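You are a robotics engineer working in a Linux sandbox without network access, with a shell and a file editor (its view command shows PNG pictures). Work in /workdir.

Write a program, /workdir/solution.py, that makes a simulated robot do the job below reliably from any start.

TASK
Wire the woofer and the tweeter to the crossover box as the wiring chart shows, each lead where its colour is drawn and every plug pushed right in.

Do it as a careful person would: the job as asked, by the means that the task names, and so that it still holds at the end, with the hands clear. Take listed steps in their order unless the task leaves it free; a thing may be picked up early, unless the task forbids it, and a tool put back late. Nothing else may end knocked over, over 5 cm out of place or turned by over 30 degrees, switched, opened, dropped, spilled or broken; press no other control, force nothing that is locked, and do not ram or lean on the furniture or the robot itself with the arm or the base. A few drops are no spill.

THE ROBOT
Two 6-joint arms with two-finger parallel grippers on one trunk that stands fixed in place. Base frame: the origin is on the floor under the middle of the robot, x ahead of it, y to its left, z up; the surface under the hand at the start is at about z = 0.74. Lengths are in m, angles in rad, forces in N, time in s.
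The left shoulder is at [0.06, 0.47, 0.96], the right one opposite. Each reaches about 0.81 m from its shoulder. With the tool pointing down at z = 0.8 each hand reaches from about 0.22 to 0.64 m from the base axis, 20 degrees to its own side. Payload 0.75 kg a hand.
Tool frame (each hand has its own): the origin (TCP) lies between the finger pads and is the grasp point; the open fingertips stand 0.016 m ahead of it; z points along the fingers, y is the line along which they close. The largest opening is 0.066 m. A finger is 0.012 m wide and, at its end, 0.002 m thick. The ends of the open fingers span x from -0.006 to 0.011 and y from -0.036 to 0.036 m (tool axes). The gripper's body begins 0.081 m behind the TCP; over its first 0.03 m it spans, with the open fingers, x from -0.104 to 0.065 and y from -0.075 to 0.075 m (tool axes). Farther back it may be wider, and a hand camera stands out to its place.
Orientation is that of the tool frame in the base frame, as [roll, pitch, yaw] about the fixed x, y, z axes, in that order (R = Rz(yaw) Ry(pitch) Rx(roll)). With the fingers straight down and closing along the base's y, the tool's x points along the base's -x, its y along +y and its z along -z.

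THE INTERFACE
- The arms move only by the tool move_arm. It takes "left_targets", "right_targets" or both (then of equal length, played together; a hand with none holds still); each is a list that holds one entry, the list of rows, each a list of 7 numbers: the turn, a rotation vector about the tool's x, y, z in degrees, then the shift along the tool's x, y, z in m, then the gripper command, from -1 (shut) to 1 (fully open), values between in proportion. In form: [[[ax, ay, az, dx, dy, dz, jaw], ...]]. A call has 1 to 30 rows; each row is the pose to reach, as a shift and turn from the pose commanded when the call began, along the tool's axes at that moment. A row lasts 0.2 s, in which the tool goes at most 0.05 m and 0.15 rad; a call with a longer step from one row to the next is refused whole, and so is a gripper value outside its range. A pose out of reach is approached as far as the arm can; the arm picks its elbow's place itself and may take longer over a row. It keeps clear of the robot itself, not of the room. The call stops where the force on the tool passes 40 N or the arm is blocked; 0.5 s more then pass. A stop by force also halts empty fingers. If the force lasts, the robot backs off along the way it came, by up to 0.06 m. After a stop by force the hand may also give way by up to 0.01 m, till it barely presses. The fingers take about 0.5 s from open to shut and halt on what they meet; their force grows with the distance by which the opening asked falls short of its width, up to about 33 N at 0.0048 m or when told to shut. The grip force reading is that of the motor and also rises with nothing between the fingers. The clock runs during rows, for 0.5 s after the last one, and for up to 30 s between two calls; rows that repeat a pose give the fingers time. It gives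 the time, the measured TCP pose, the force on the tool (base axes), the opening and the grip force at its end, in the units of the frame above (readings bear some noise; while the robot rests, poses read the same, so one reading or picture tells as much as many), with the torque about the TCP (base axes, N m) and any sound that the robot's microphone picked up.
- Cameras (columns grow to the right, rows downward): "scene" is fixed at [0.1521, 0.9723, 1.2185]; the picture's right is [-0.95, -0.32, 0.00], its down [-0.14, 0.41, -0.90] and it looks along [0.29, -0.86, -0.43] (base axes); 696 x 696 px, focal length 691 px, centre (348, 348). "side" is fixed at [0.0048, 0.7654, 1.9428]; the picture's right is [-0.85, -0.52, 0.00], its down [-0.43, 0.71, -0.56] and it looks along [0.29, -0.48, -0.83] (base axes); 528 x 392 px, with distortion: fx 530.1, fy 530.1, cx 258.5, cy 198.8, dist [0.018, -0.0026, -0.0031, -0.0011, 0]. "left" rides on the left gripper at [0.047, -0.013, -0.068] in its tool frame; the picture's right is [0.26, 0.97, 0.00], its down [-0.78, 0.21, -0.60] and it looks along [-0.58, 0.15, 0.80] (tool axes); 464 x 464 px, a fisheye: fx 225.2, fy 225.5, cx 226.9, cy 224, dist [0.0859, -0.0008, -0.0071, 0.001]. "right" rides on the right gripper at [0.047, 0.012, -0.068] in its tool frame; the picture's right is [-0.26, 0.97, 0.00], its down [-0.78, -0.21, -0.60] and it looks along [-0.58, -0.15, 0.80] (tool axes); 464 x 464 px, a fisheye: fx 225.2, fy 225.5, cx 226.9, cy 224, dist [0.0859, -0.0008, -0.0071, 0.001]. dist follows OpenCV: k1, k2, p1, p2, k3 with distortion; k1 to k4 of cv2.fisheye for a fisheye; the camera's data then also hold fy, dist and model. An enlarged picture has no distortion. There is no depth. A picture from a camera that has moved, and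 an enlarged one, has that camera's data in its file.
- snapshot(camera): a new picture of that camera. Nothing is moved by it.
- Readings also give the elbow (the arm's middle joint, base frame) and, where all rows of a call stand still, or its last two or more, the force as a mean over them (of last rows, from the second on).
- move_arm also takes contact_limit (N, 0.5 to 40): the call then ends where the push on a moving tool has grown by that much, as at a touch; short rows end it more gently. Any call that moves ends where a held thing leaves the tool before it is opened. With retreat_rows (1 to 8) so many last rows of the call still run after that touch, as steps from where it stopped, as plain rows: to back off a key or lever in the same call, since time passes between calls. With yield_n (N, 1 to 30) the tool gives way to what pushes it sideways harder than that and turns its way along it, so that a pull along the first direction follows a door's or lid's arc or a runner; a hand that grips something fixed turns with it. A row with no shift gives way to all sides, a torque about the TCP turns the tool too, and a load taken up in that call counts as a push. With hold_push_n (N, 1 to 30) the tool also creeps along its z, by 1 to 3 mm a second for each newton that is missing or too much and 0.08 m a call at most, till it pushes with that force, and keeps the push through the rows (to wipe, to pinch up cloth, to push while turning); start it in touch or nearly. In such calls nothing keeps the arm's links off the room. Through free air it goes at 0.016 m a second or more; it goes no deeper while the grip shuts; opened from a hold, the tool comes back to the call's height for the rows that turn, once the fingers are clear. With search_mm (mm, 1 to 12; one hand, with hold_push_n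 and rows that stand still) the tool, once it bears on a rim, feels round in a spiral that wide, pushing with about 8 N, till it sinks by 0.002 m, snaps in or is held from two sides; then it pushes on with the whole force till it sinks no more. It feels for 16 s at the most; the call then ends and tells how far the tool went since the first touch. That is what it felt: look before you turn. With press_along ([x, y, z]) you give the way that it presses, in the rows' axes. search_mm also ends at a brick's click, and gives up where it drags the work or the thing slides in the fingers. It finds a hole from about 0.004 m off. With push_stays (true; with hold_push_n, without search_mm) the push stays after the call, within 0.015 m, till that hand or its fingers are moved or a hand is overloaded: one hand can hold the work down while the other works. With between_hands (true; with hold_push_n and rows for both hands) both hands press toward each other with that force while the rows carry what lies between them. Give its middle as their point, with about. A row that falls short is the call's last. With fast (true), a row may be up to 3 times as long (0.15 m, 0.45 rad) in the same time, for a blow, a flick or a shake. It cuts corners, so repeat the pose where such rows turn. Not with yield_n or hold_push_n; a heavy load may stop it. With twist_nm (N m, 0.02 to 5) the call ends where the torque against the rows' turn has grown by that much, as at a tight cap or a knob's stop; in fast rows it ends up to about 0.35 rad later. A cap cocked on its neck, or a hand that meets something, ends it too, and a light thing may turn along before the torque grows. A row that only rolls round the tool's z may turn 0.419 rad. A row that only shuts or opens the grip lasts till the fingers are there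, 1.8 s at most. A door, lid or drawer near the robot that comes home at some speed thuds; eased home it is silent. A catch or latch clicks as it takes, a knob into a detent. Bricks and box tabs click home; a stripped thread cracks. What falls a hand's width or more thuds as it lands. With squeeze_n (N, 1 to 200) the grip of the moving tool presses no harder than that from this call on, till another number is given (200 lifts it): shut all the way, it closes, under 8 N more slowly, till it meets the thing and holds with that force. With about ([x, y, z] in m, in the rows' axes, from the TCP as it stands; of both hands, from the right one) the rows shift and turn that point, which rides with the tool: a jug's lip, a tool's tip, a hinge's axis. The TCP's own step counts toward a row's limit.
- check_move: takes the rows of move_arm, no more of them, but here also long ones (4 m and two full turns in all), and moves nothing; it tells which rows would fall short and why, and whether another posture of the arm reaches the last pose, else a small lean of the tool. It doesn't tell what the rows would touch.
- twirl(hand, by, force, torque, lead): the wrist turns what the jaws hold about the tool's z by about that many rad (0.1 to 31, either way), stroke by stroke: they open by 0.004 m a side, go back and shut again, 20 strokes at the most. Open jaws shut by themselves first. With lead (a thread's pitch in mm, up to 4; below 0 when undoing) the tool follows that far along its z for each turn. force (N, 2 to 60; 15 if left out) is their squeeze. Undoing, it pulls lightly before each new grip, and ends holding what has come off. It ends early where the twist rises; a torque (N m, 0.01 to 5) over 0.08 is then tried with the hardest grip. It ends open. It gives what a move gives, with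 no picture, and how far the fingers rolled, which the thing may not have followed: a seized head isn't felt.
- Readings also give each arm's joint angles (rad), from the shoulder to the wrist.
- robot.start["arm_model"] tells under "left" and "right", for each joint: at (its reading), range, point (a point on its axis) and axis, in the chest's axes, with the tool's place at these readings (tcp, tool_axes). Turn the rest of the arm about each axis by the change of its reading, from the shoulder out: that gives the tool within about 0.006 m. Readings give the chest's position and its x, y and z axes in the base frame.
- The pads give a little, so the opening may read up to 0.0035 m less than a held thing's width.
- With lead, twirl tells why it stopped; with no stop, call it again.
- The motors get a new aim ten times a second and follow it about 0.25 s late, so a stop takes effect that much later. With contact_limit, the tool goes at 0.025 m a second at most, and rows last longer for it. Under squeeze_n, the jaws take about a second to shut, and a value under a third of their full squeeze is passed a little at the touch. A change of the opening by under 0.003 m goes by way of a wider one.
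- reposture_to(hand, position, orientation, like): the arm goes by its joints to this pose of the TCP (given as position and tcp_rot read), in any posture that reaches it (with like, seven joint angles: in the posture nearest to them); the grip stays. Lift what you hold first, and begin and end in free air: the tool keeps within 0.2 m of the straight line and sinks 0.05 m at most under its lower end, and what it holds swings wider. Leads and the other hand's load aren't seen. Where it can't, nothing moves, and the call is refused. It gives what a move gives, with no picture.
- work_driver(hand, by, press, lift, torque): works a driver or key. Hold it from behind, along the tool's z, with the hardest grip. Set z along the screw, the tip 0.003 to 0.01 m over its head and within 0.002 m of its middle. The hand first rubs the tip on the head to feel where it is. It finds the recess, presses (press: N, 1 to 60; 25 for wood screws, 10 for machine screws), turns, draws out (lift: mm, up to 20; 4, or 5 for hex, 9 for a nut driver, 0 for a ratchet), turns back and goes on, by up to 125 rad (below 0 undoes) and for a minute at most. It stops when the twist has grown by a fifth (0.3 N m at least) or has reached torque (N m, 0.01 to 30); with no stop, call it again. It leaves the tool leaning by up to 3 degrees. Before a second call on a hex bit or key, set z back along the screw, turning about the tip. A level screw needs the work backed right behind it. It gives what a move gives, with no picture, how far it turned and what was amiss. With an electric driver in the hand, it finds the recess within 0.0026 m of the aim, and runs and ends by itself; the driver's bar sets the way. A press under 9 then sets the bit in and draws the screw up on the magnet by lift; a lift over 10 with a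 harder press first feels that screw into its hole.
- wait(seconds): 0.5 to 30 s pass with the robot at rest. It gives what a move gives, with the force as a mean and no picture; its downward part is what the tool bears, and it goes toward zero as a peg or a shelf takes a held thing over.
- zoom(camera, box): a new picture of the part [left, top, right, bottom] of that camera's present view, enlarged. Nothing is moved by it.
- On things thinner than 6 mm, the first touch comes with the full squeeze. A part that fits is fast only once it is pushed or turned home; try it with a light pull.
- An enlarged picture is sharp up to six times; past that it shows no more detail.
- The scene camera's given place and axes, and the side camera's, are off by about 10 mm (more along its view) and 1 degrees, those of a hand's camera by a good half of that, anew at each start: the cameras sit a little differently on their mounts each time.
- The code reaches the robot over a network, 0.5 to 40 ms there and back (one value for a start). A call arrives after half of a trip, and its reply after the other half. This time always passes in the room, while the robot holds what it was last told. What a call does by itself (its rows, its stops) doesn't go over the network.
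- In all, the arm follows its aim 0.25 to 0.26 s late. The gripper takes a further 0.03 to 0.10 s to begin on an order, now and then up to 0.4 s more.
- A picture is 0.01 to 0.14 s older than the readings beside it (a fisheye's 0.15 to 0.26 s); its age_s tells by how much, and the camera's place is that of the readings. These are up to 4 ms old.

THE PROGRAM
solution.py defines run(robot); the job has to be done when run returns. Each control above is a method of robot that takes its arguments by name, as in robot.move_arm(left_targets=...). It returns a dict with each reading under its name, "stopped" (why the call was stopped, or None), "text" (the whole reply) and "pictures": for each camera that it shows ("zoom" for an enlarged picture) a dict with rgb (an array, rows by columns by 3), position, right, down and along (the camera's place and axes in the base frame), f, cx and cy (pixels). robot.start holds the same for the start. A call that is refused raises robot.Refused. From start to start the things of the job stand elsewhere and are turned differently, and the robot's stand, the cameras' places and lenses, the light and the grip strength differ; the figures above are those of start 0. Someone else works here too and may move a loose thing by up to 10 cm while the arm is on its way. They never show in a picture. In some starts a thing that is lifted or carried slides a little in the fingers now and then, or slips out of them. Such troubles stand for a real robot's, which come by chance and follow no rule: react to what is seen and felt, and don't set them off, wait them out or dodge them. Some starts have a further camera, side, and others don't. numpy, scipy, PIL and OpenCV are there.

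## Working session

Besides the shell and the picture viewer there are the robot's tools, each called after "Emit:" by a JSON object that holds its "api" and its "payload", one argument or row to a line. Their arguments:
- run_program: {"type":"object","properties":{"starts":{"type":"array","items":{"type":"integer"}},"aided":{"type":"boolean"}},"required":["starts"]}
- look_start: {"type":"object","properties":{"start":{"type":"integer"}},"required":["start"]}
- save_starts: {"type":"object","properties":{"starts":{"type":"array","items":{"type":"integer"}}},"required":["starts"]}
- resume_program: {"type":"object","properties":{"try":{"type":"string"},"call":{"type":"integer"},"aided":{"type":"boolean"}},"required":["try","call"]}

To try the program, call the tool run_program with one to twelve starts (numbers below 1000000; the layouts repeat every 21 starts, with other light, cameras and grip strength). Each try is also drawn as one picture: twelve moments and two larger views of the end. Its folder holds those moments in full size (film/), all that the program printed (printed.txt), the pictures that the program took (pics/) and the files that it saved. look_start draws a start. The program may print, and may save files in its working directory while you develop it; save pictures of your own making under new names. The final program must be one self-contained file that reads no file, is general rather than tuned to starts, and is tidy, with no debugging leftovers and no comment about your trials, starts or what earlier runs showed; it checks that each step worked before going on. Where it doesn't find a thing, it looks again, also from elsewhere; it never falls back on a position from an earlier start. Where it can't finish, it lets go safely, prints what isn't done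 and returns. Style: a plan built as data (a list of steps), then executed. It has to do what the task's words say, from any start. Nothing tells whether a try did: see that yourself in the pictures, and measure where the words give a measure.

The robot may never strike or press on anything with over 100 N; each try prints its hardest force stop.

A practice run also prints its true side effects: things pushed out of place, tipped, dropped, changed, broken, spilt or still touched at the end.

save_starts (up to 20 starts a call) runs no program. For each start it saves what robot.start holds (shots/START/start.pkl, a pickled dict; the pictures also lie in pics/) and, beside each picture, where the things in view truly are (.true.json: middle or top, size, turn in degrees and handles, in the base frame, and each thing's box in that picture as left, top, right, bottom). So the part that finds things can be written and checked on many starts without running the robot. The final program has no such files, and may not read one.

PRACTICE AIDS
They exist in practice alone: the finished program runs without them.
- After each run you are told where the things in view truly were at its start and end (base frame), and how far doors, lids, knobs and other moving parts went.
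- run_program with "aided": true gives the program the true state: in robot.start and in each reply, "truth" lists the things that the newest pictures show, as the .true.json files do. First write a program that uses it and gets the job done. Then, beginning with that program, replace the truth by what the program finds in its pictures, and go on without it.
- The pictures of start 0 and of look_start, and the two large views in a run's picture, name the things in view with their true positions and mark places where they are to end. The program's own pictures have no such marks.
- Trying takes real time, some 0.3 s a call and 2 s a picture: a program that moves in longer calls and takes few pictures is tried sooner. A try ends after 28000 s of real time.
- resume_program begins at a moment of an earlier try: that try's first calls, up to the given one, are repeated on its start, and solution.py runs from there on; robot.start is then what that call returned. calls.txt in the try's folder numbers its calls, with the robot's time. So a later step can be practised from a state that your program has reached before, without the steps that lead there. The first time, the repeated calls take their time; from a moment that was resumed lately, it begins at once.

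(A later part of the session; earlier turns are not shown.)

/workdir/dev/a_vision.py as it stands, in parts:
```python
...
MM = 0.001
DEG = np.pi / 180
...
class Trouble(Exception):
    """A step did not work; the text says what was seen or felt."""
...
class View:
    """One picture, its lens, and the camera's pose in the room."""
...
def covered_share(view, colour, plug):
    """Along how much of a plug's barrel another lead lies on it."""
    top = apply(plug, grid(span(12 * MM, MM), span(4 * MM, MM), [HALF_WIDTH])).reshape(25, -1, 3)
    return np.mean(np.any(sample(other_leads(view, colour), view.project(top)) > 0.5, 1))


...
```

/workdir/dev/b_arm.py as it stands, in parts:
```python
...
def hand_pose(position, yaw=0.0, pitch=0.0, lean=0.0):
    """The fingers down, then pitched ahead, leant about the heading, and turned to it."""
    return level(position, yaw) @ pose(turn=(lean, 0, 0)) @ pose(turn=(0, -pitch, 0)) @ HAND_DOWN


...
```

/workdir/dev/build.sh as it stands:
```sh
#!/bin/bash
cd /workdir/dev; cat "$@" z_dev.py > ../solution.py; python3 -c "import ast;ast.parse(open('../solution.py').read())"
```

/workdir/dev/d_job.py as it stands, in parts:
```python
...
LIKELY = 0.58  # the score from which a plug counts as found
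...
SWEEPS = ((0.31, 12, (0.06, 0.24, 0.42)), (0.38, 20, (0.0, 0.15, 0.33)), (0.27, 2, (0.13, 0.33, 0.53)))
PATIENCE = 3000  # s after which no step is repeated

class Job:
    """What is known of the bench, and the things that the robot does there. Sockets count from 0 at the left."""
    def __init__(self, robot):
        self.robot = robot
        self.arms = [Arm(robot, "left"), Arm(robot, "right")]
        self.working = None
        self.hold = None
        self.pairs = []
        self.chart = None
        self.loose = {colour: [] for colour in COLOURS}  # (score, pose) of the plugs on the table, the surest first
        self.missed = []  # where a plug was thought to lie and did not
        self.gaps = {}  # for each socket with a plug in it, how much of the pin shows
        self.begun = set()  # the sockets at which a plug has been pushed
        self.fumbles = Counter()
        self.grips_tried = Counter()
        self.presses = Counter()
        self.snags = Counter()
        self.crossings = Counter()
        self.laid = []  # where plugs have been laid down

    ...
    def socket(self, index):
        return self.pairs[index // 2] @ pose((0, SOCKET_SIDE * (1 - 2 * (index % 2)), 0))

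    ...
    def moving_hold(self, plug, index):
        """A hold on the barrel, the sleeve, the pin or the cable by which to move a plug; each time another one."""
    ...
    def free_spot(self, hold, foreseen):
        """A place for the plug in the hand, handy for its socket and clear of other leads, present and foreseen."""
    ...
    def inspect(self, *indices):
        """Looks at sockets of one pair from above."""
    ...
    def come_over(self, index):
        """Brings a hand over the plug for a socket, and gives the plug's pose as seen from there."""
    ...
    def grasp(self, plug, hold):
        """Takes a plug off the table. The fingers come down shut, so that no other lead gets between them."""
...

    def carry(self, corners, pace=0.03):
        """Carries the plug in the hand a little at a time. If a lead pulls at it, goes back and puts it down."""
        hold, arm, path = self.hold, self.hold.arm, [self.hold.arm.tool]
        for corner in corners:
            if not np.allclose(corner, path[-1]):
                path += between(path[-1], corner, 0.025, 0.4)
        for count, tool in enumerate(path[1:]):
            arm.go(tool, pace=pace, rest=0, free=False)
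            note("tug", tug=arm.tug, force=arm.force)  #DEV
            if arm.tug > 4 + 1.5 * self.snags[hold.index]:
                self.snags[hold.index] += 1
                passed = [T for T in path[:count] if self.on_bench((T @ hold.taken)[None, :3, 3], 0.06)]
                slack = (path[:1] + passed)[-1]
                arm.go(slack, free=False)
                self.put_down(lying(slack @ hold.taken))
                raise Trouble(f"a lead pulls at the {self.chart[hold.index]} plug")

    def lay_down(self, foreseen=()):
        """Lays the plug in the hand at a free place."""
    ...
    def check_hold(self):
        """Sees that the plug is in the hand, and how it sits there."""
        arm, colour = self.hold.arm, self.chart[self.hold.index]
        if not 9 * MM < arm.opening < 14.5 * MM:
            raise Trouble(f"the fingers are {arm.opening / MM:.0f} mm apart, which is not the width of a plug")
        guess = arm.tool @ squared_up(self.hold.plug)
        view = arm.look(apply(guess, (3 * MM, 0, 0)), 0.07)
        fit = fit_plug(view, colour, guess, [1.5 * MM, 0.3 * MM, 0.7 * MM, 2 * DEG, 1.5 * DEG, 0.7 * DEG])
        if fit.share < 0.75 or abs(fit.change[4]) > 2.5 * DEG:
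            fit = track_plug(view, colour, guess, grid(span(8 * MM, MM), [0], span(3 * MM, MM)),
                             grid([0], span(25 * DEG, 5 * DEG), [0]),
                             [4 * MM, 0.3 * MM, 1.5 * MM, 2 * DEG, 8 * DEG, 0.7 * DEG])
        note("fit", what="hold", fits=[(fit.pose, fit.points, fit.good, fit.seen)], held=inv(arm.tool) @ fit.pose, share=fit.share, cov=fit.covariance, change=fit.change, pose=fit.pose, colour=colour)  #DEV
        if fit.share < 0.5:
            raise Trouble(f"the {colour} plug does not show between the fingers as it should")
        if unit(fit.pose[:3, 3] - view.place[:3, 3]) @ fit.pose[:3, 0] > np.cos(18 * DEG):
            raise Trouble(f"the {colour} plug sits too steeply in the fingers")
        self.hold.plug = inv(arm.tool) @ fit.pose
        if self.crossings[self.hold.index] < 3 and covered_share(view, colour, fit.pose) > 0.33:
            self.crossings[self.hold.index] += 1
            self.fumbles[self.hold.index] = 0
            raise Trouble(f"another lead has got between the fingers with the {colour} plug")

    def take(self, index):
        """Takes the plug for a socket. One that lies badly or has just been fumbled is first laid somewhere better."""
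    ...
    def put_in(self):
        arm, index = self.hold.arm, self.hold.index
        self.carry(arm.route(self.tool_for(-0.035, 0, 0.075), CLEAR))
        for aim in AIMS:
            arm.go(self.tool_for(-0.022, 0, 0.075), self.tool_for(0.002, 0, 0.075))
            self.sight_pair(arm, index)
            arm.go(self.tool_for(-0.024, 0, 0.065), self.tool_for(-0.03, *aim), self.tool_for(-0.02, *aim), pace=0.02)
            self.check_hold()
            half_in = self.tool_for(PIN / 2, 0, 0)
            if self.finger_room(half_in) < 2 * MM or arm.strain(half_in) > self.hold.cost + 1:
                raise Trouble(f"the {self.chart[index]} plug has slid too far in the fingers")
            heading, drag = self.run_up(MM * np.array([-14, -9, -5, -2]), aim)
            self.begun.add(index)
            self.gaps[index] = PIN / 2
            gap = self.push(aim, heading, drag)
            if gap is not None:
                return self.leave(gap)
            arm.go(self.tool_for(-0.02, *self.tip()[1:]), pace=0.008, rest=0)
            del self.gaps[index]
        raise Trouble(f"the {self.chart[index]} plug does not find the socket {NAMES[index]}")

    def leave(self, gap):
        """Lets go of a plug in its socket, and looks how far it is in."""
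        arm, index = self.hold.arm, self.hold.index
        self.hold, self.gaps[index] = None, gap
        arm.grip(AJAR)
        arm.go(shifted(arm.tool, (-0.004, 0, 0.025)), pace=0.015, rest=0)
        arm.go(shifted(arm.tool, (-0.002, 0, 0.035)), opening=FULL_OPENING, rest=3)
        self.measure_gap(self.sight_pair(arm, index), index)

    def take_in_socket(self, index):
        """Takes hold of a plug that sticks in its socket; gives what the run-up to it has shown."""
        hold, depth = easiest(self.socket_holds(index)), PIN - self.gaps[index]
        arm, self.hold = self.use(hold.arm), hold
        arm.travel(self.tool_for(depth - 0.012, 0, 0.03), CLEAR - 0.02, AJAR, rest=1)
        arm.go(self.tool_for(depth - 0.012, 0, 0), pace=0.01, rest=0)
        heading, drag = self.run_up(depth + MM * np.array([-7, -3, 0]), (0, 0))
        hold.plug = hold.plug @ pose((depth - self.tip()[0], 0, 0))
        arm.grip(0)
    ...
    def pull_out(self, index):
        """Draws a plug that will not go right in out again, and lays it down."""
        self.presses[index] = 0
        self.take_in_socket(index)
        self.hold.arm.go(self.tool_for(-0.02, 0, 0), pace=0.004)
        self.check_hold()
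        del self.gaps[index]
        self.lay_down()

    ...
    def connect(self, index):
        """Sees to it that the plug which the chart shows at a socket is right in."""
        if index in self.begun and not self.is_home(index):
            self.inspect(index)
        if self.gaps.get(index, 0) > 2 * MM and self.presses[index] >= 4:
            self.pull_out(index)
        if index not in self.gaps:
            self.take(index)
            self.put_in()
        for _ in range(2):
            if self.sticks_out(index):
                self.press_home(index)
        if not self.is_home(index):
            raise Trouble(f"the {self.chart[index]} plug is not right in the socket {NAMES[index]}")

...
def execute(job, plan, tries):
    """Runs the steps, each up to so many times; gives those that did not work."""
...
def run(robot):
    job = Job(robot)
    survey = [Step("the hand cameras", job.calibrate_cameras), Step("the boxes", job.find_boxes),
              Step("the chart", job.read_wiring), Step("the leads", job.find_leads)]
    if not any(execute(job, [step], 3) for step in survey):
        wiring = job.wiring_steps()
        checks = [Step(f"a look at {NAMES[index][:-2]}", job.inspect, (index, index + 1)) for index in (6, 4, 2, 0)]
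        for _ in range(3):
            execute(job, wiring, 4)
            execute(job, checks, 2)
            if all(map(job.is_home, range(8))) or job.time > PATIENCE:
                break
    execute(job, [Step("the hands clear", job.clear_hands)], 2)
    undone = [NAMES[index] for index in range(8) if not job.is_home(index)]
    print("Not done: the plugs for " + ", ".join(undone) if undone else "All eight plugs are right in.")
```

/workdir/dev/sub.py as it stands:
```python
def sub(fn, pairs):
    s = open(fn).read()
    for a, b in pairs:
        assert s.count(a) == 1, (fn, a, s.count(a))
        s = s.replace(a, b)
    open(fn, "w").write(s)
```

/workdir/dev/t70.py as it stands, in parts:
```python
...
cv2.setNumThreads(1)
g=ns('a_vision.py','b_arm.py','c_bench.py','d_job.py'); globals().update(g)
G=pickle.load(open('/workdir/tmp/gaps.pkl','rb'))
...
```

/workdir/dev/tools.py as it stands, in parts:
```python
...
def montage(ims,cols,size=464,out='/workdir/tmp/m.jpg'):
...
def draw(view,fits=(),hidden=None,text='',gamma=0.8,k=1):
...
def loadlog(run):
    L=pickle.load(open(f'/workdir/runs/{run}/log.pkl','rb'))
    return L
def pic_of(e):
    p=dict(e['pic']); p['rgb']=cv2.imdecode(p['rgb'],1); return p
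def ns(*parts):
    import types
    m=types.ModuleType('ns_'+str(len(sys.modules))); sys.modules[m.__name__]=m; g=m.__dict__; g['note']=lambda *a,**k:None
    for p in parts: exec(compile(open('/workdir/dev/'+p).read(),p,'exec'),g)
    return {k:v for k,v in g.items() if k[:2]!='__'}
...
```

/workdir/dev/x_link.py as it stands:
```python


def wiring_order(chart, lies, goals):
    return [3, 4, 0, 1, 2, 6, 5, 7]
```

View /workdir/tmp/m.jpg

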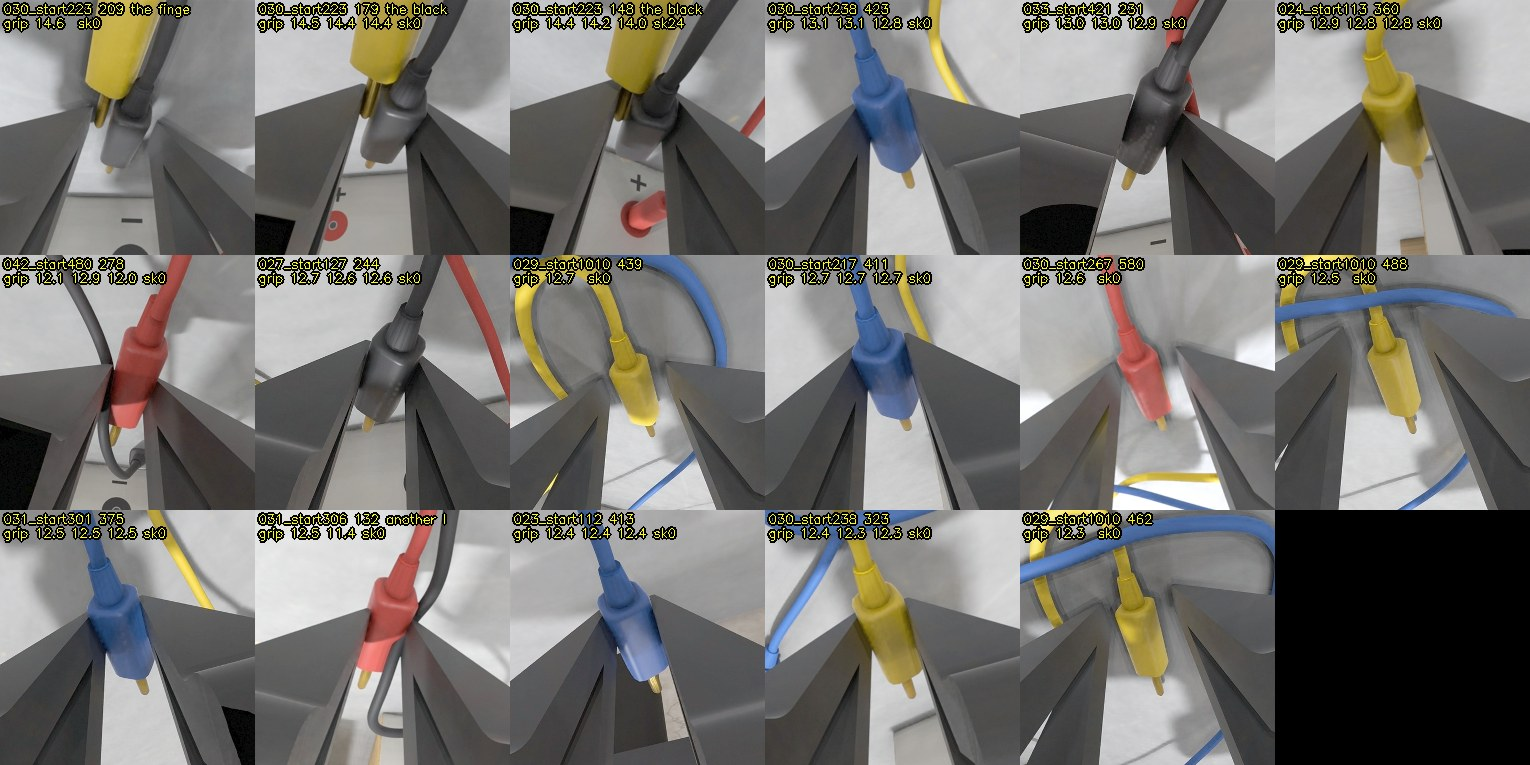

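```bash
cd /workdir/dev; python3 - <<'EOF'
from sub import sub
sub('d_job.py',[
('''        if self.crossings[self.hold.index] < 3 and covered_share(view, colour, fit.pose) > 0.33:
            self.crossings[self.hold.index] += 1
            self.fumbles[self.hold.index] = 0
            raise Trouble(f"another lead has got between the fingers with the {colour} plug")
''','''        crowded = arm.opening > 12.2 * MM or covered_share(view, colour, fit.pose) > 0.33
        if crowded and self.crossings[self.hold.index] < 3:
            self.crossings[self.hold.index] += 1
            self.fumbles[self.hold.index] = 0
            raise Trouble(f"another lead seems to be between the fingers with the {colour} plug")
'''),
('''        self.fumbles = Counter()
''','''        self.takes = Counter()  # for each socket, how often in a row the taking of its plug has been begun
        self.fumbles = Counter()
'''),
('''        """Draws a plug that will not go right in out again, and lays it down."""
''','''        """Draws a plug out of its socket and keeps it in the hand."""
'''),
('''        del self.gaps[index]
        self.lay_down()
''','''        del self.gaps[index]

    def lay_out(self, index):
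        """Lifts a lead by its other end till the plug for a socket hangs free, and lays it out afresh."""
        colour = self.chart[index]
        twin = next(end for end in range(8) if self.chart[end] == colour and end != index)
        if twin in self.gaps:
            self.inspect(twin)
        if twin in self.gaps:
            self.pull_out(twin)
        else:
            plug = self.come_over(twin)
            self.grasp(plug, self.moving_hold(plug, twin))
        arm, self.loose[colour] = self.hold.arm, []
        spot = self.free_spot(replace(self.hold, index=index), ())
        ways = [[hand_pose(spot[:3, 3] + by, pitch=pitch * DEG) for by in DANGLING] for pitch in (20, 30, 40, 50)]
        self.carry(min(ways, key=lambda way: max(map(arm.strain, way))))
        self.loose[colour] = [(LIKELY, spot)]
        self.lay_down()
'''),
('''            self.pull_out(index)
        if index not in self.gaps:
            self.take(index)
''','''            self.pull_out(index)
            self.lay_down()
        if index not in self.gaps:
            self.takes[index] += 1
            if self.takes[index] % 5 == 0:
                self.lay_out(index)
            self.take(index)
            self.takes[index] = 0
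'''),
('''PATIENCE = 3000''','''# The hand's way, from the place where the plug that hangs from it is to be laid.
DANGLING = ((-0.02, 0, 0.2), (0.05, 0, 0.41), (0.05, 0, 0.35), (-0.03, 0, 0.26), (-0.03, 0, 0.16))
PATIENCE = 3000'''),
('''        for _ in range(3):
            execute(job, wiring, 4)''','''        for _ in range(5):
            execute(job, wiring, 4)'''),
])
EOF
cat > x_haul.py <<'EOF'


_connect = Job.connect
def connect(self, index):
    colour = self.chart[index]
    done = self.__dict__.setdefault("hauled", set())
    second = any(self.chart[e] == colour for e in self.gaps)
    if index not in self.gaps and colour not in done and second == (colour != "red"):
        done.add(colour); self.takes[index] = 4
    return _connect(self, index)
Job.connect = connect
EOF
./build.sh a_vision.py b_arm.py c_bench.py d_job.py x_haul.py
```

```text
(no output)
```

Emit:
{"api": "run_program", "payload": {
  "starts": [483,485,487,490],
  "aided": true
}}

```text
start 483: the program ran to its end; ended at 1044 s after 871 calls; force stops 0; side effects: none; picture: runs/043_start483/film.png
truly, at the start (base frame, m): red test lead middle [0.346, 0.389, 0.743]; red plug middle [0.413, 0.482, 0.746], turned -56.0 degrees; red plug middle [0.457, 0.415, 0.746], turned -56.0 degrees; black test lead middle [0.321, 0.172, 0.743]; black plug middle [0.385, 0.268, 0.746], turned -54.0 degrees; black plug middle [0.432, 0.203, 0.746], turned -54.0 degrees; yellow test lead middle [0.337, 0.053, 0.743]; yellow plug middle [0.441, 0.101, 0.746], turned -85.0 degrees; yellow plug middle [0.447, 0.022, 0.746], turned -85.0 degrees; blue test lead middle [0.26, -0.128, 0.742]; blue plug middle [0.357, -0.067, 0.746], turned -78.0 degrees; blue plug middle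 [0.374, -0.145, 0.746], turned -78.0 degrees; tweeter test box middle [0.597, -0.122, 0.784], turned -89.0 degrees; crossover box middle [0.573, 0.135, 0.782], turned -90.0 degrees; woofer test box middle [0.595, 0.369, 0.784], turned -86.0 degrees
truly, at the end (base frame, m): red test lead middle [0.388, 0.313, 0.76]; red plug middle [0.508, 0.389, 0.78], turned -86.0 degrees; red plug middle [0.468, 0.221, 0.78], turned -93.0 degrees; black test lead middle [0.389, 0.262, 0.759]; black plug middle [0.511, 0.337, 0.78], turned -86.0 degrees; black plug middle [0.465, 0.169, 0.78], turned -93.0 degrees; yellow test lead middle [0.403, -0.026, 0.772]; yellow plug middle [0.511, -0.148, 0.78], turned -90.0 degrees; yellow plug middle [0.461, 0.093, 0.78], turned 87.0 degrees; blue test lead middle [0.383, -0.038, 0.76]; blue plug middle [0.458, 0.041, 0.78], turned -93.0 degrees; blue plug middle [0.51, -0.096, 0.78], turned -89.0 degrees; thumb nut middle [0.36, -0.435, 0.747], turned -90.0 degrees; thumb nut middle [0.39, -0.51, 0.747], turned -90.0 degrees; grey coil middle [0.44, -0.425, 0.749], turned -65.0 degrees; thumb nut middle [0.46, -0.51, 0.747], turned -90.0 degrees
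the yellow plug in tweeter -: a lead pulls at the yellow plug
the blue plug in tweeter +: the left hand bears on something
letting go: the left hand bears on something
the yellow plug in HIGH +: another lead seems to be between the fingers with the yellow plug
the yellow plug in HIGH +: another lead seems to be between the fingers with the yellow plug
All eight plugs are right in.

start 485: the program ran to its end; ended at 1031 s after 871 calls; force stops 0; side effects: none; picture: runs/043_start485/film.png
truly, at the start (base frame, m): red test lead middle [0.401, 0.451, 0.743]; red plug middle [0.506, 0.498, 0.746], turned -87.0 degrees; red plug middle [0.511, 0.418, 0.746], turned -87.0 degrees; black test lead middle [0.336, 0.23, 0.743]; black plug middle [0.451, 0.234, 0.746], turned -109.0 degrees; black plug middle [0.425, 0.158, 0.746], turned -109.0 degrees; yellow test lead middle [0.355, 0.094, 0.743]; yellow plug middle [0.47, 0.098, 0.746], turned -109.0 degrees; yellow plug middle [0.444, 0.022, 0.746], turned -109.0 degrees; blue test lead middle [0.379, -0.035, 0.743]; blue plug middle [0.49, -0.061, 0.746], turned -124.0 degrees; blue plug middle [0.446, -0.128, 0.746], turned -124.0 degrees; tweeter test box middle [0.644, -0.12, 0.784], turned -94.0 degrees; crossover box middle [0.65, 0.135, 0.782], turned -90.0 degrees
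truly, at the end (base frame, m): red test lead middle [0.459, 0.318, 0.761]; red plug middle [0.552, 0.411, 0.78], turned -93.0 degrees; red plug middle [0.564, 0.227, 0.78], turned -91.0 degrees; black test lead middle [0.458, 0.269, 0.759]; black plug middle [0.55, 0.359, 0.78], turned -93.0 degrees; black plug middle [0.563, 0.175, 0.78], turned -91.0 degrees; yellow test lead middle [0.473, -0.007, 0.788]; yellow plug middle [0.557, -0.14, 0.78], turned -95.0 degrees; yellow plug middle [0.562, 0.099, 0.78], turned 89.0 degrees; blue test lead middle [0.457, -0.018, 0.759]; blue plug middle [0.561, 0.047, 0.78], turned -91.0 degrees; blue plug middle [0.561, -0.088, 0.78], turned -94.0 degrees; thumb nut middle [0.41, -0.435, 0.747], turned -90.0 degrees; thumb nut middle [0.44, -0.51, 0.747], turned -90.0 degrees; grey coil middle [0.49, -0.425, 0.749], turned -65.0 degrees; thumb nut middle [0.51, -0.51, 0.747], turned -90.0 degrees
the blue plug in tweeter +: a lead pulls at the blue plug
the yellow plug in tweeter -: a lead pulls at the yellow plug
the blue plug in HIGH -: another lead seems to be between the fingers with the blue plug
All eight plugs are right in.

start 487: the program ran to its end; ended at 1995 s after 1568 calls; force stops 0; side effects: none; picture: runs/043_start487/film.png
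truly, at the start (base frame, m): red test lead middle [0.316, 0.208, 0.743]; red plug middle [0.402, 0.284, 0.746], turned -69.0 degrees; red plug middle [0.431, 0.209, 0.746], turned -69.0 degrees; black test lead middle [0.29, 0.049, 0.743]; black plug middle [0.391, 0.104, 0.746], turned -82.0 degrees; black plug middle [0.403, 0.025, 0.746], turned -82.0 degrees; yellow test lead middle [0.329, -0.106, 0.743]; yellow plug middle [0.408, -0.023, 0.746], turned -64.0 degrees; yellow plug middle [0.443, -0.095, 0.746], turned -64.0 degrees; blue test lead middle [0.294, -0.243, 0.743]; blue plug middle [0.401, -0.204, 0.746], turned -90.0 degrees; blue plug middle [0.401, -0.284, 0.746], turned -90.0 degrees; woofer test box middle [0.577, 0.271, 0.784], turned -90.0 degrees; crossover box middle [0.583, 0.024, 0.782], turned -88.0 degrees; tweeter test box middle [0.585, -0.221, 0.784], turned -84.0 degrees
truly, at the end (base frame, m): red test lead middle [0.397, 0.197, 0.758]; red plug middle [0.491, 0.297, 0.78], turned -89.0 degrees; red plug middle [0.496, 0.103, 0.78], turned -85.0 degrees; black test lead middle [0.399, 0.144, 0.76]; black plug middle [0.491, 0.245, 0.78], turned -89.0 degrees; black plug middle [0.501, 0.051, 0.78], turned -85.0 degrees; yellow test lead middle [0.414, -0.15, 0.765]; yellow plug middle [0.507, -0.024, 0.78], turned -85.0 degrees; yellow plug middle [0.502, -0.256, 0.78], turned -84.0 degrees; blue test lead middle [0.402, -0.151, 0.762]; blue plug middle [0.497, -0.204, 0.78], turned 96.0 degrees; blue plug middle [0.512, -0.076, 0.78], turned 95.0 degrees; thumb nut middle [0.36, -0.535, 0.747], turned -90.0 degrees; grey coil middle [0.44, -0.525, 0.749], turned -65.0 degrees; thumb nut middle [0.39, -0.61, 0.747],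 turned -90.0 degrees; new diaphragm middle [0.385, 0.655, 0.748], turned -98.0 degrees
the blue plug in tweeter +: not all blue plugs are in sight
the blue plug in tweeter +: not all blue plugs are in sight
the blue plug in tweeter +: not all blue plugs are in sight
the blue plug in tweeter +: not all blue plugs are in sight
the yellow plug in tweeter -: the yellow plug is not where it lay
the yellow plug in tweeter -: the yellow plug is not where it lay
the blue plug in HIGH -: a lead pulls at the blue plug
the blue plug in HIGH -: a lead pulls at the blue plug
the blue plug in tweeter +: the fingers have missed the blue plug
the blue plug in tweeter +: a lead pulls at the blue plug
the blue plug in tweeter +: another lead seems to be between the fingers with the blue plug
letting go: a lead pulls at the blue plug
the blue plug in HIGH -: another lead seems to be between the fingers with the blue plug
the blue plug in HIGH -: another lead seems to be between the fingers with the blue plug
All eight plugs are right in.

start 490: the program ran to its end; ended at 976 s after 861 calls; force stops 0; side effects: none; picture: runs/043_start490/film.png
truly, at the start (base frame, m): red test lead middle [0.333, 0.431, 0.743]; red plug middle [0.448, 0.436, 0.746], turned -108.0 degrees; red plug middle [0.424, 0.36, 0.746], turned -108.0 degrees; black test lead middle [0.308, 0.213, 0.743]; black plug middle [0.423, 0.218, 0.746], turned -108.0 degrees; black plug middle [0.398, 0.142, 0.746], turned -108.0 degrees; yellow test lead middle [0.295, 0.07, 0.743]; yellow plug middle [0.409, 0.082, 0.746], turned -105.0 degrees; yellow plug middle [0.389, 0.005, 0.746], turned -104.0 degrees; blue test lead middle [0.295, -0.148, 0.743]; blue plug middle [0.41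, -0.139, 0.746], turned -106.0 degrees; blue plug middle [0.388, -0.216, 0.746], turned -106.0 degrees; tweeter test box middle [0.587, -0.155, 0.784], turned -99.0 degrees; crossover box middle [0.6, 0.085, 0.782], turned -90.0 degrees; woofer test box middle [0.588, 0.325, 0.784], turned -98.0 degrees
truly, at the end (base frame, m): red test lead middle [0.412, 0.271, 0.761]; red plug middle [0.506, 0.362, 0.78], turned -97.0 degrees; red plug middle [0.514, 0.175, 0.78], turned -90.0 degrees; black test lead middle [0.41, 0.217, 0.758]; black plug middle [0.5, 0.31, 0.78], turned -98.0 degrees; black plug middle [0.514, 0.123, 0.78], turned -90.0 degrees; yellow test lead middle [0.409, -0.052, 0.764]; yellow plug middle [0.514, 0.047, 0.78], turned -90.0 degrees; yellow plug middle [0.498, -0.167, 0.78], turned -99.0 degrees; blue test lead middle [0.406, -0.052, 0.76]; blue plug middle [0.514, -0.005, 0.78], turned -90.0 degrees; blue plug middle [0.506, -0.116, 0.78], turned -99.0 degrees; thumb nut middle [0.36, -0.485, 0.747], turned -90.0 degrees; grey coil middle [0.44, -0.475, 0.749], turned -65.0 degrees; thumb nut middle [0.39, -0.56, 0.747], turned -90.0 degrees; thumb nut middle [0.46, -0.56, 0.747], turned -90.0 degrees
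the blue plug in tweeter +: a lead pulls at the blue plug
All eight plugs are right in.
```

```bash
cd /workdir/dev; cat > t95.py <<'EOF'
"""hauls: the highest the hand got with the plug, tug there, and the next look"""
from tools import *
globals().update(ns('a_vision.py'))
ims=[]
for run in sys.argv[1:]:
    L=loadlog(run); last=None; seq=[]; name=''; box=None
    for i,e in enumerate(L):
        if e['kind']=='go': last=e
        if e['kind']=='step' and e['what']=='begin': name=e['name']
        if e['kind']=='tug': seq.append((e['call'],last['tool'][2,3]-.74,e['tug']))
        if e['kind']=='look':
            for t in e['truth'] or []:
                if t['name']=='crossover box':
                    c=np.array(t['centre'])
                    if box is not None and np.linalg.norm(c-box)>.004: print('   crossover moved',e['call'],name,(c-box)*1000)
                    box=c
            if seq and max(s[1] for s in seq)>0.17:
                top=max(seq,key=lambda s:s[1]); hard=max(seq,key=lambda s:s[2])
                print(run,name,seq[0][0],f'top {top[1]:.2f} tug {hard[2]:.1f} at {hard[1]:.2f}')
                ims.append(draw(View(pic_of(e),np.eye(4)),text=f"{run[-3:]} {e['call']} {name[4:]}",gamma=.7,k=.5))
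            seq=[]
montage(ims,6,232)
EOF
python3 t95.py 043_start483 043_start485 043_start487 043_start490
```

```text
043_start483 the black plug in LOW - 97 top 0.42 tug 1.3 at 0.30
043_start483 the red plug in LOW + 194 top 0.42 tug 0.1 at 0.39
043_start483 the yellow plug in tweeter - 390 top 0.39 tug 4.5 at 0.37
   crossover moved 534 the blue plug in tweeter + [-12.   3.   0.]
   crossover moved 551 the blue plug in tweeter + [-17. -11.   0.]
043_start485 the black plug in woofer - 106 top 0.42 tug 1.5 at 0.36
043_start485 the red plug in LOW + 206 top 0.41 tug 0.3 at 0.32
043_start485 the blue plug in tweeter + 474 top 0.28 tug 4.3 at 0.28
043_start485 the yellow plug in tweeter - 555 top 0.42 tug 4.5 at 0.40
043_start487 the red plug in woofer + 53 top 0.42 tug 0.7 at 0.40
043_start487 the black plug in LOW - 203 top 0.42 tug 0.7 at 0.34
043_start487 the blue plug in tweeter + 475 top 0.42 tug 3.5 at 0.42
043_start487 the yellow plug in tweeter - 879 top 0.42 tug 2.3 at 0.38
043_start487 the blue plug in tweeter + 1236 top 0.42 tug 0.9 at 0.36
   crossover moved 1429 the yellow plug in HIGH + [10. -2.  0.]
043_start490 the black plug in LOW - 100 top 0.42 tug 0.3 at 0.40
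043_start490 the red plug in LOW + 215 top 0.42 tug 0.2 at 0.42
043_start490 the blue plug in tweeter + 450 top 0.42 tug 5.3 at 0.39
043_start490 the yellow plug in HIGH + 600 top 0.42 tug 3.6 at 0.40
```

View /workdir/tmp/m.jpg

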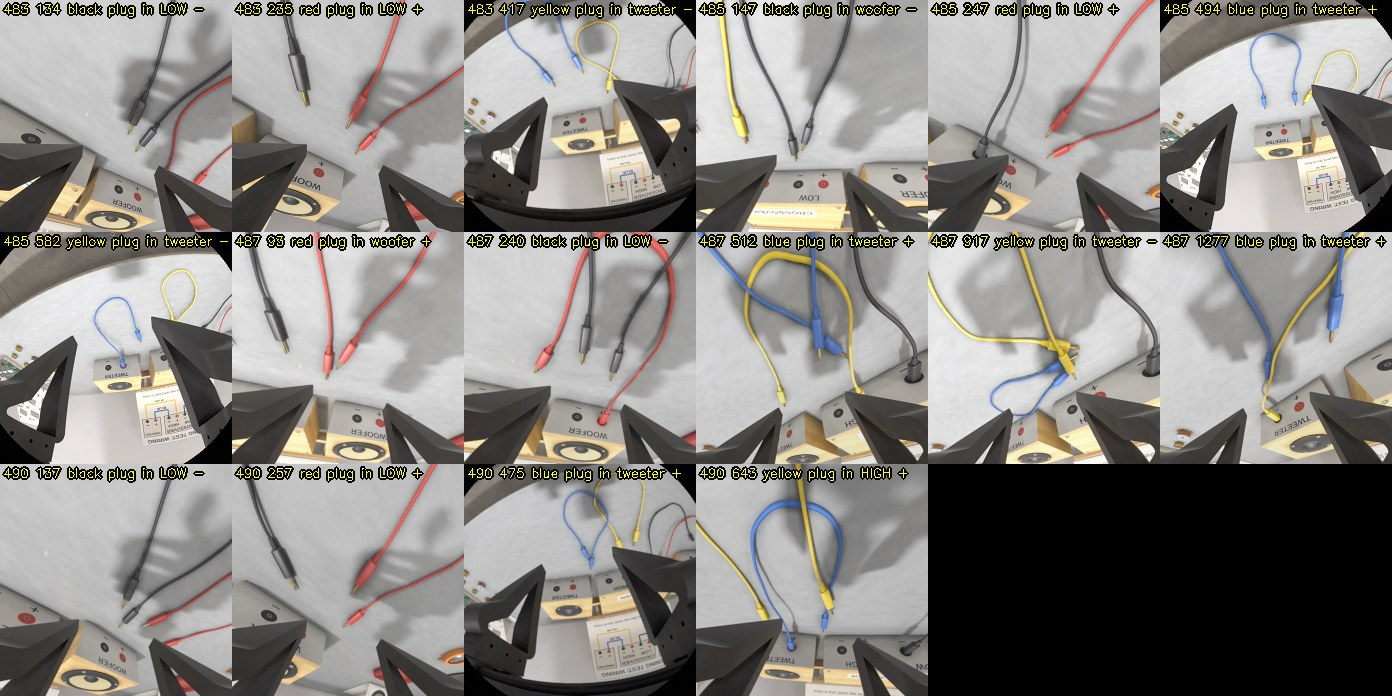

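```bash
cd /workdir/dev; cat > t96.py <<'EOF'
"""the forces round each pull-out"""
from tools import *
for run in sys.argv[1:]:
    L=loadlog(run); S=[e for e in L if e['kind']=='send']
    runs=[e for e in L if e['kind']=='step' and e['what']=='run']; calls={e['call'] for e in L if e['kind']=='step' and e['what'] in('run','push')}
    for e in runs:
        if e['call']+1 not in calls and e['call']+2 not in calls:
            ss=[s for s in S if e['call']<=s['call']<=e['call']+int(os.environ.get('N',2))]
            f=lambda s:np.array(s['reply'].get(s['side']+'_mean force',s['reply'][s['side']+'_wrist_force'])).round().astype(int)
            print(run[-3:],e['call'],ss[0]['side'],np.array(ss[0]['reply'][ss[0]['side']+'_position'])[:2],(e['tip']*1000).round(1),*[','.join(map(str,f(s))) for s in ss])
EOF
python3 t96.py 043_start483 043_start485 043_start487 043_start490
```

```text
483 93 left [0.51 0.33] [18.7 -0.1  0.5] -4,1,1 -5,1,1 4,-1,-2
483 386 left [0.48 0.09] [17.6 -0.4 -0. ] -5,5,1 -6,5,2 5,-5,-2
483 531 left [0.48 0.04] [19.  -0.5  0.5] -4,5,2 -5,5,2 15,-6,-5
485 102 left [0.56 0.17] [18.5  0.4 -0.9] -7,4,1 -5,2,3 7,-5,-2
485 470 left [0.56 0.05] [18.1 -0.5  0. ] -6,4,1 -6,4,2 6,-6,-3
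485 551 left [0.55 0.1 ] [18.1  0.1  0.2] -7,5,1 -7,5,2 6,-5,-2
487 199 left [0.49 0.24] [18.   0.  -0.1] -4,2,1 -4,2,3 5,-3,-3
487 471 right [ 0.5  -0.08] [18.4  0.5  0.1] -4,-4,1 -4,-4,3 5,6,-3
487 875 right [ 0.49 -0.02] [17.7  0.2  1.3] -5,-6,1 -7,-7,3 5,6,-3
487 1232 right [ 0.49 -0.08] [17.4 -0.5 -0.6] -5,-4,1 -7,-6,2 6,5,-3
490 96 left [0.49 0.31] [16.8  0.6 -0.6] -5,1,1 -7,2,3 5,-2,-2
490 446 right [ 0.51 -0.01] [17.4 -0.8 -0.6] -5,-4,2 -5,-4,3 5,6,-3
490 596 right [ 0.49 -0.17] [17.7  1.1  0.1] -5,-4,1 -5,-3,5 5,4,-2
```

```bash
cd /workdir/dev; python3 - <<'EOF'
from sub import sub
sub('d_job.py',[
('''# The hand's way, from the place where the plug that hangs from it is to be laid.
DANGLING = ((-0.02, 0, 0.2), (0.05, 0, 0.41), (0.05, 0, 0.35), (-0.03, 0, 0.26), (-0.03, 0, 0.16))
''','''# The hand's way with a lead hanging from it, from where the far plug is to lie; y is toward the held plug's socket.
DANGLING = np.array([[-0.02, 0, 0.2], [0.05, -0.02, 0.41], [0.05, -0.02, 0.34], [0, 0, 0.24], [0, 0.11, 0.12]])
'''),
('''        ways = [[hand_pose(spot[:3, 3] + by, pitch=pitch * DEG) for by in DANGLING] for pitch in (20, 30, 40, 50)]
        self.carry(min(ways, key=lambda way: max(map(arm.strain, way))))
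''','''        places = spot[:3, 3] + DANGLING * (1, np.sign(index - twin), 1)
        ways = [[hand_pose(place, pitch=pitch * DEG) for place in places] for pitch in (20, 30, 40, 50)]
        self.carry(min(ways, key=lambda way: max(map(arm.strain, way))), limit=6.5)
'''),
('def carry(self, corners, pace=0.03):','def carry(self, corners, pace=0.03, limit=4.0):'),
('if arm.tug > 4 + 1.5','if arm.tug > limit + 1.5'),
])
EOF
./build.sh a_vision.py b_arm.py c_bench.py d_job.py x_link.py
```

```text
(no output)
```

Emit:
{"api": "run_program", "payload": {
  "starts": [480,501,484,489,493,494],
  "aided": true
}}

```text
start 480: the program ran to its end; ended at 548 s after 491 calls; force stops 0; side effects: none; picture: runs/044_start480/film.png
truly, at the start (base frame, m): red test lead middle [0.272, 0.303, 0.743]; red plug middle [0.352, 0.385, 0.746], turned -65.0 degrees; red plug middle [0.386, 0.313, 0.746], turned -65.0 degrees; black test lead middle [0.314, 0.108, 0.744]; black plug middle [0.403, 0.182, 0.746], turned -70.0 degrees; black plug middle [0.427, 0.104, 0.746], turned -71.0 degrees; yellow test lead middle [0.361, 0.042, 0.743]; yellow plug middle [0.474, 0.02, 0.746], turned -121.0 degrees; yellow plug middle [0.432, -0.048, 0.746], turned -121.0 degrees; blue test lead middle [0.35, -0.216, 0.743]; blue plug middle [0.463, -0.197, 0.746], turned -101.0 degrees; blue plug middle [0.448, -0.275, 0.746], turned -101.0 degrees; tweeter test box middle [0.593, -0.159, 0.784], turned -89.0 degrees; crossover box middle [0.6, 0.085, 0.782], turned -90.0 degrees; woofer test box middle [0.581, 0.32, 0.784], turned -85.0 degrees
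truly, at the end (base frame, m): red test lead middle [0.402, 0.25, 0.761]; red plug middle [0.493, 0.338, 0.78], turned -85.0 degrees; red plug middle [0.514, 0.175, 0.78], turned -90.0 degrees; black test lead middle [0.404, 0.198, 0.759]; black plug middle [0.497, 0.286, 0.78], turned -85.0 degrees; black plug middle [0.514, 0.123, 0.78], turned -90.0 degrees; yellow test lead middle [0.42, -0.069, 0.763]; yellow plug middle [0.514, 0.047, 0.78], turned -90.0 degrees; yellow plug middle [0.509, -0.186, 0.78], turned -89.0 degrees; blue test lead middle [0.444, -0.031, 0.773]; blue plug middle [0.514, -0.005, 0.78], turned -90.0 degrees; blue plug middle [0.508, -0.134, 0.78], turned -89.0 degrees; thumb nut middle [0.36, -0.485, 0.747], turned -90.0 degrees; grey coil middle [0.44, -0.475, 0.749], turned -65.0 degrees; thumb nut middle [0.39, -0.56, 0.747], turned -90.0 degrees; thumb nut middle [0.46, -0.56, 0.747], turned -90.0 degrees
All eight plugs are right in.

start 501: the program ran to its end; ended at 539 s after 475 calls; force stops 0; side effects: none; picture: runs/044_start501/film.png
truly, at the start (base frame, m): red test lead middle [0.272, 0.303, 0.743]; red plug middle [0.352, 0.385, 0.746], turned -65.0 degrees; red plug middle [0.386, 0.313, 0.746], turned -65.0 degrees; black test lead middle [0.314, 0.108, 0.744]; black plug middle [0.403, 0.182, 0.746], turned -70.0 degrees; black plug middle [0.427, 0.104, 0.746], turned -71.0 degrees; yellow test lead middle [0.361, 0.042, 0.743]; yellow plug middle [0.474, 0.02, 0.746], turned -121.0 degrees; yellow plug middle [0.432, -0.048, 0.746], turned -121.0 degrees; blue test lead middle [0.35, -0.216, 0.743]; blue plug middle [0.463, -0.197, 0.746], turned -101.0 degrees; blue plug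 middle [0.448, -0.275, 0.746], turned -101.0 degrees; tweeter test box middle [0.593, -0.159, 0.784], turned -89.0 degrees; crossover box middle [0.6, 0.085, 0.782], turned -90.0 degrees; woofer test box middle [0.581, 0.32, 0.784], turned -85.0 degrees
truly, at the end (base frame, m): red test lead middle [0.402, 0.25, 0.761]; red plug middle [0.493, 0.338, 0.78], turned -85.0 degrees; red plug middle [0.514, 0.175, 0.78], turned -90.0 degrees; black test lead middle [0.405, 0.198, 0.759]; black plug middle [0.497, 0.286, 0.78], turned -85.0 degrees; black plug middle [0.514, 0.123, 0.78], turned -90.0 degrees; yellow test lead middle [0.421, -0.068, 0.763]; yellow plug middle [0.514, 0.047, 0.78], turned -90.0 degrees; yellow plug middle [0.51, -0.186, 0.78], turned -89.0 degrees; blue test lead middle [0.445, -0.031, 0.774]; blue plug middle [0.514, -0.005, 0.78], turned -90.0 degrees; blue plug middle [0.509, -0.134, 0.78], turned -89.0 degrees; thumb nut middle [0.36, -0.485, 0.747], turned -90.0 degrees; grey coil middle [0.44, -0.475, 0.749], turned -65.0 degrees; thumb nut middle [0.39, -0.56, 0.747], turned -90.0 degrees; thumb nut middle [0.46, -0.56, 0.747], turned -90.0 degrees
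All eight plugs are right in.

start 484: the program ran to its end; ended at 598 s after 515 calls; force stops 0; side effects: none; picture: runs/044_start484/film.png
truly, at the start (base frame, m): red test lead middle [0.306, 0.188, 0.743]; red plug middle [0.399, 0.24, 0.746], turned -81.0 degrees; red plug middle [0.427, 0.166, 0.746], turned -85.0 degrees; black test lead middle [0.311, 0.172, 0.744]; black plug middle [0.423, 0.202, 0.746], turned -98.0 degrees; black plug middle [0.413, 0.121, 0.746], turned -95.0 degrees; yellow test lead middle [0.301, -0.121, 0.743]; yellow plug middle [0.391, -0.049, 0.746], turned -72.0 degrees; yellow plug middle [0.416, -0.125, 0.746], turned -72.0 degrees; blue test lead middle [0.283, -0.309, 0.743]; blue plug middle [0.364, -0.227, 0.746], turned -65.0 degrees; blue plug middle [0.397, -0.3, 0.746], turned -65.0 degrees; woofer test box middle [0.548, 0.228, 0.784], turned -92.0 degrees; crossover box middle [0.546, -0.009, 0.782], turned -89.0 degrees; tweeter test box middle [0.532, -0.273, 0.784], turned -94.0 degrees
truly, at the end (base frame, m): red test lead middle [0.362, 0.17, 0.759]; red plug middle [0.463, 0.256, 0.78], turned -92.0 degrees; red plug middle [0.458, 0.079, 0.78], turned -89.0 degrees; black test lead middle [0.36, 0.116, 0.763]; black plug middle [0.462, 0.204, 0.78], turned -91.0 degrees; black plug middle [0.459, 0.027, 0.78], turned -89.0 degrees; yellow test lead middle [0.363, -0.167, 0.763]; yellow plug middle [0.461, -0.049, 0.78], turned -89.0 degrees; yellow plug middle [0.444, -0.293, 0.78], turned -94.0 degrees; blue test lead middle [0.352, -0.166, 0.76]; blue plug middle [0.462, -0.101, 0.78], turned -89.0 degrees; blue plug middle [0.448, -0.241, 0.78], turned -94.0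 degrees; thumb nut middle [0.31, -0.585, 0.747], turned -90.0 degrees; grey coil middle [0.39, -0.575, 0.749], turned -65.0 degrees; new diaphragm middle [0.335, 0.605, 0.748], turned -98.0 degrees; cream coil middle [0.485, -0.555, 0.753], turned -105.0 degrees
All eight plugs are right in.

start 489: the program ran to its end; ended at 523 s after 450 calls; force stops 0; side effects: none; picture: runs/044_start489/film.png
truly, at the start (base frame, m): red test lead middle [0.354, 0.295, 0.745]; red plug middle [0.432, 0.381, 0.746], turned -65.0 degrees; red plug middle [0.467, 0.309, 0.746], turned -61.0 degrees; black test lead middle [0.362, 0.241, 0.743]; black plug middle [0.477, 0.236, 0.746], turned -112.0 degrees; black plug middle [0.446, 0.163, 0.746], turned -113.0 degrees; yellow test lead middle [0.366, 0.015, 0.743]; yellow plug middle [0.475, 0.05, 0.746], turned -93.0 degrees; yellow plug middle [0.472, -0.03, 0.746], turned -93.0 degrees; blue test lead middle [0.366, -0.144, 0.743]; blue plug middle [0.468, -0.09, 0.746], turned -82.0 degrees; blue plug middle [0.479, -0.169, 0.746], turned -82.0 degrees; woofer test box middle [0.63, 0.39, 0.784], turned -91.0 degrees; crossover box middle [0.65, 0.135, 0.782], turned -90.0 degrees
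truly, at the end (base frame, m): red test lead middle [0.455, 0.318, 0.763]; red plug middle [0.544, 0.416, 0.78], turned -91.0 degrees; red plug middle [0.564, 0.225, 0.78], turned -90.0 degrees; black test lead middle [0.456, 0.273, 0.762]; black plug middle [0.543, 0.364, 0.78], turned -90.0 degrees; black plug middle [0.564, 0.173, 0.78], turned -90.0 degrees; yellow test lead middle [0.471, -0.022, 0.762]; yellow plug middle [0.564, 0.097, 0.78], turned -90.0 degrees; yellow plug middle [0.556, -0.149, 0.78], turned -95.0 degrees; blue test lead middle [0.46, -0.041, 0.763]; blue plug middle [0.564, 0.045, 0.78], turned -89.0 degrees; blue plug middle [0.56, -0.097, 0.78], turned -95.0 degrees; thumb nut middle [0.41, -0.435, 0.747], turned -90.0 degrees; thumb nut middle [0.44, -0.51, 0.747], turned -90.0 degrees; grey coil middle [0.49, -0.425, 0.749], turned -65.0 degrees; thumb nut middle [0.51, -0.51, 0.747], turned -90.0 degrees
All eight plugs are right in.

start 493: the program ran to its end; ended at 601 s after 515 calls; force stops 0; side effects: none; picture: runs/044_start493/film.png
truly, at the start (base frame, m): red test lead middle [0.24, 0.198, 0.741]; red plug middle [0.35, 0.233, 0.746], turned -93.0 degrees; red plug middle [0.346, 0.154, 0.746], turned -93.0 degrees; black test lead middle [0.303, 0.105, 0.743]; black plug middle [0.424, 0.113, 0.746], turned -116.0 degrees; black plug middle [0.389, 0.041, 0.746], turned -116.0 degrees; yellow test lead middle [0.313, -0.079, 0.743]; yellow plug middle [0.422, -0.041, 0.746], turned -91.0 degrees; yellow plug middle [0.42, -0.121, 0.746], turned -91.0 degrees; blue test lead middle [0.361, -0.208, 0.743]; blue plug middle [0.469, -0.17, 0.746], turned -91.0 degrees; blue plug middle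 [0.467, -0.25, 0.746], turned -91.0 degrees; crossover box middle [0.593, -0.027, 0.782], turned -90.0 degrees; tweeter test box middle [0.59, -0.289, 0.784], turned -91.0 degrees; woofer test box middle [0.572, 0.217, 0.784], turned -89.0 degrees
truly, at the end (base frame, m): red test lead middle [0.397, 0.148, 0.76]; red plug middle [0.486, 0.242, 0.78], turned -89.0 degrees; red plug middle [0.506, 0.063, 0.78], turned -90.0 degrees; black test lead middle [0.399, 0.085, 0.76]; black plug middle [0.486, 0.19, 0.78], turned -89.0 degrees; black plug middle [0.506, 0.011, 0.78], turned -90.0 degrees; yellow test lead middle [0.416, -0.187, 0.765]; yellow plug middle [0.507, -0.065, 0.78], turned -90.0 degrees; yellow plug middle [0.504, -0.312, 0.78], turned -92.0 degrees; blue test lead middle [0.403, -0.187, 0.758]; blue plug middle [0.507, -0.117, 0.78], turned -90.0 degrees; blue plug middle [0.505, -0.26, 0.78], turned -91.0 degrees; thumb nut middle [0.36, -0.585, 0.747], turned -90.0 degrees; new diaphragm middle [0.385, 0.605, 0.748], turned -98.0 degrees; grey coil middle [0.44, -0.575, 0.749], turned -65.0 degrees; thumb nut middle [0.39, -0.66, 0.747], turned -90.0 degrees
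All eight plugs are right in.

start 494: the program ran to its end; ended at 520 s after 457 calls; force stops 0; side effects: none; picture: runs/044_start494/film.png
truly, at the start (base frame, m): red test lead middle [0.383, 0.411, 0.743]; red plug middle [0.498, 0.399, 0.746], turned -116.0 degrees; red plug middle [0.462, 0.327, 0.746], turned -116.0 degrees; black test lead middle [0.309, 0.139, 0.743]; black plug middle [0.42, 0.108, 0.746], turned -126.0 degrees; black plug middle [0.373, 0.043, 0.746], turned -126.0 degrees; yellow test lead middle [0.332, -0.132, 0.743]; yellow plug middle [0.425, -0.065, 0.746], turned -75.0 degrees; yellow plug middle [0.446, -0.142, 0.746], turned -74.0 degrees; blue test lead middle [0.27, -0.262, 0.743]; blue plug middle [0.344, -0.173, 0.746], turned -60.0 degrees; blue plug middle [0.383, -0.244, 0.746], turned -61.0 degrees; woofer test box middle [0.585, 0.261, 0.784], turned -89.0 degrees; crossover box middle [0.591, 0.022, 0.782], turned -91.0 degrees
truly, at the end (base frame, m): red test lead middle [0.437, 0.176, 0.77]; red plug middle [0.499, 0.286, 0.78], turned -89.0 degrees; red plug middle [0.507, 0.114, 0.78], turned -92.0 degrees; black test lead middle [0.402, 0.147, 0.759]; black plug middle [0.5, 0.234, 0.78], turned -89.0 degrees; black plug middle [0.506, 0.062, 0.78], turned -92.0 degrees; yellow test lead middle [0.414, -0.135, 0.763]; yellow plug middle [0.504, -0.014, 0.78], turned -91.0 degrees; yellow plug middle [0.503, -0.257, 0.78], turned -89.0 degrees; blue test lead middle [0.4, -0.134, 0.76]; blue plug middle [0.503, -0.066, 0.78], turned -91.0 degrees; blue plug middle [0.502, -0.205, 0.78], turned -89.0 degrees; thumb nut middle [0.36, -0.535, 0.747], turned -90.0 degrees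; grey coil middle [0.44, -0.525, 0.749], turned -65.0 degrees; thumb nut middle [0.39, -0.61, 0.747], turned -90.0 degrees; thumb nut middle [0.46, -0.61, 0.747], turned -90.0 degrees
All eight plugs are right in.
```

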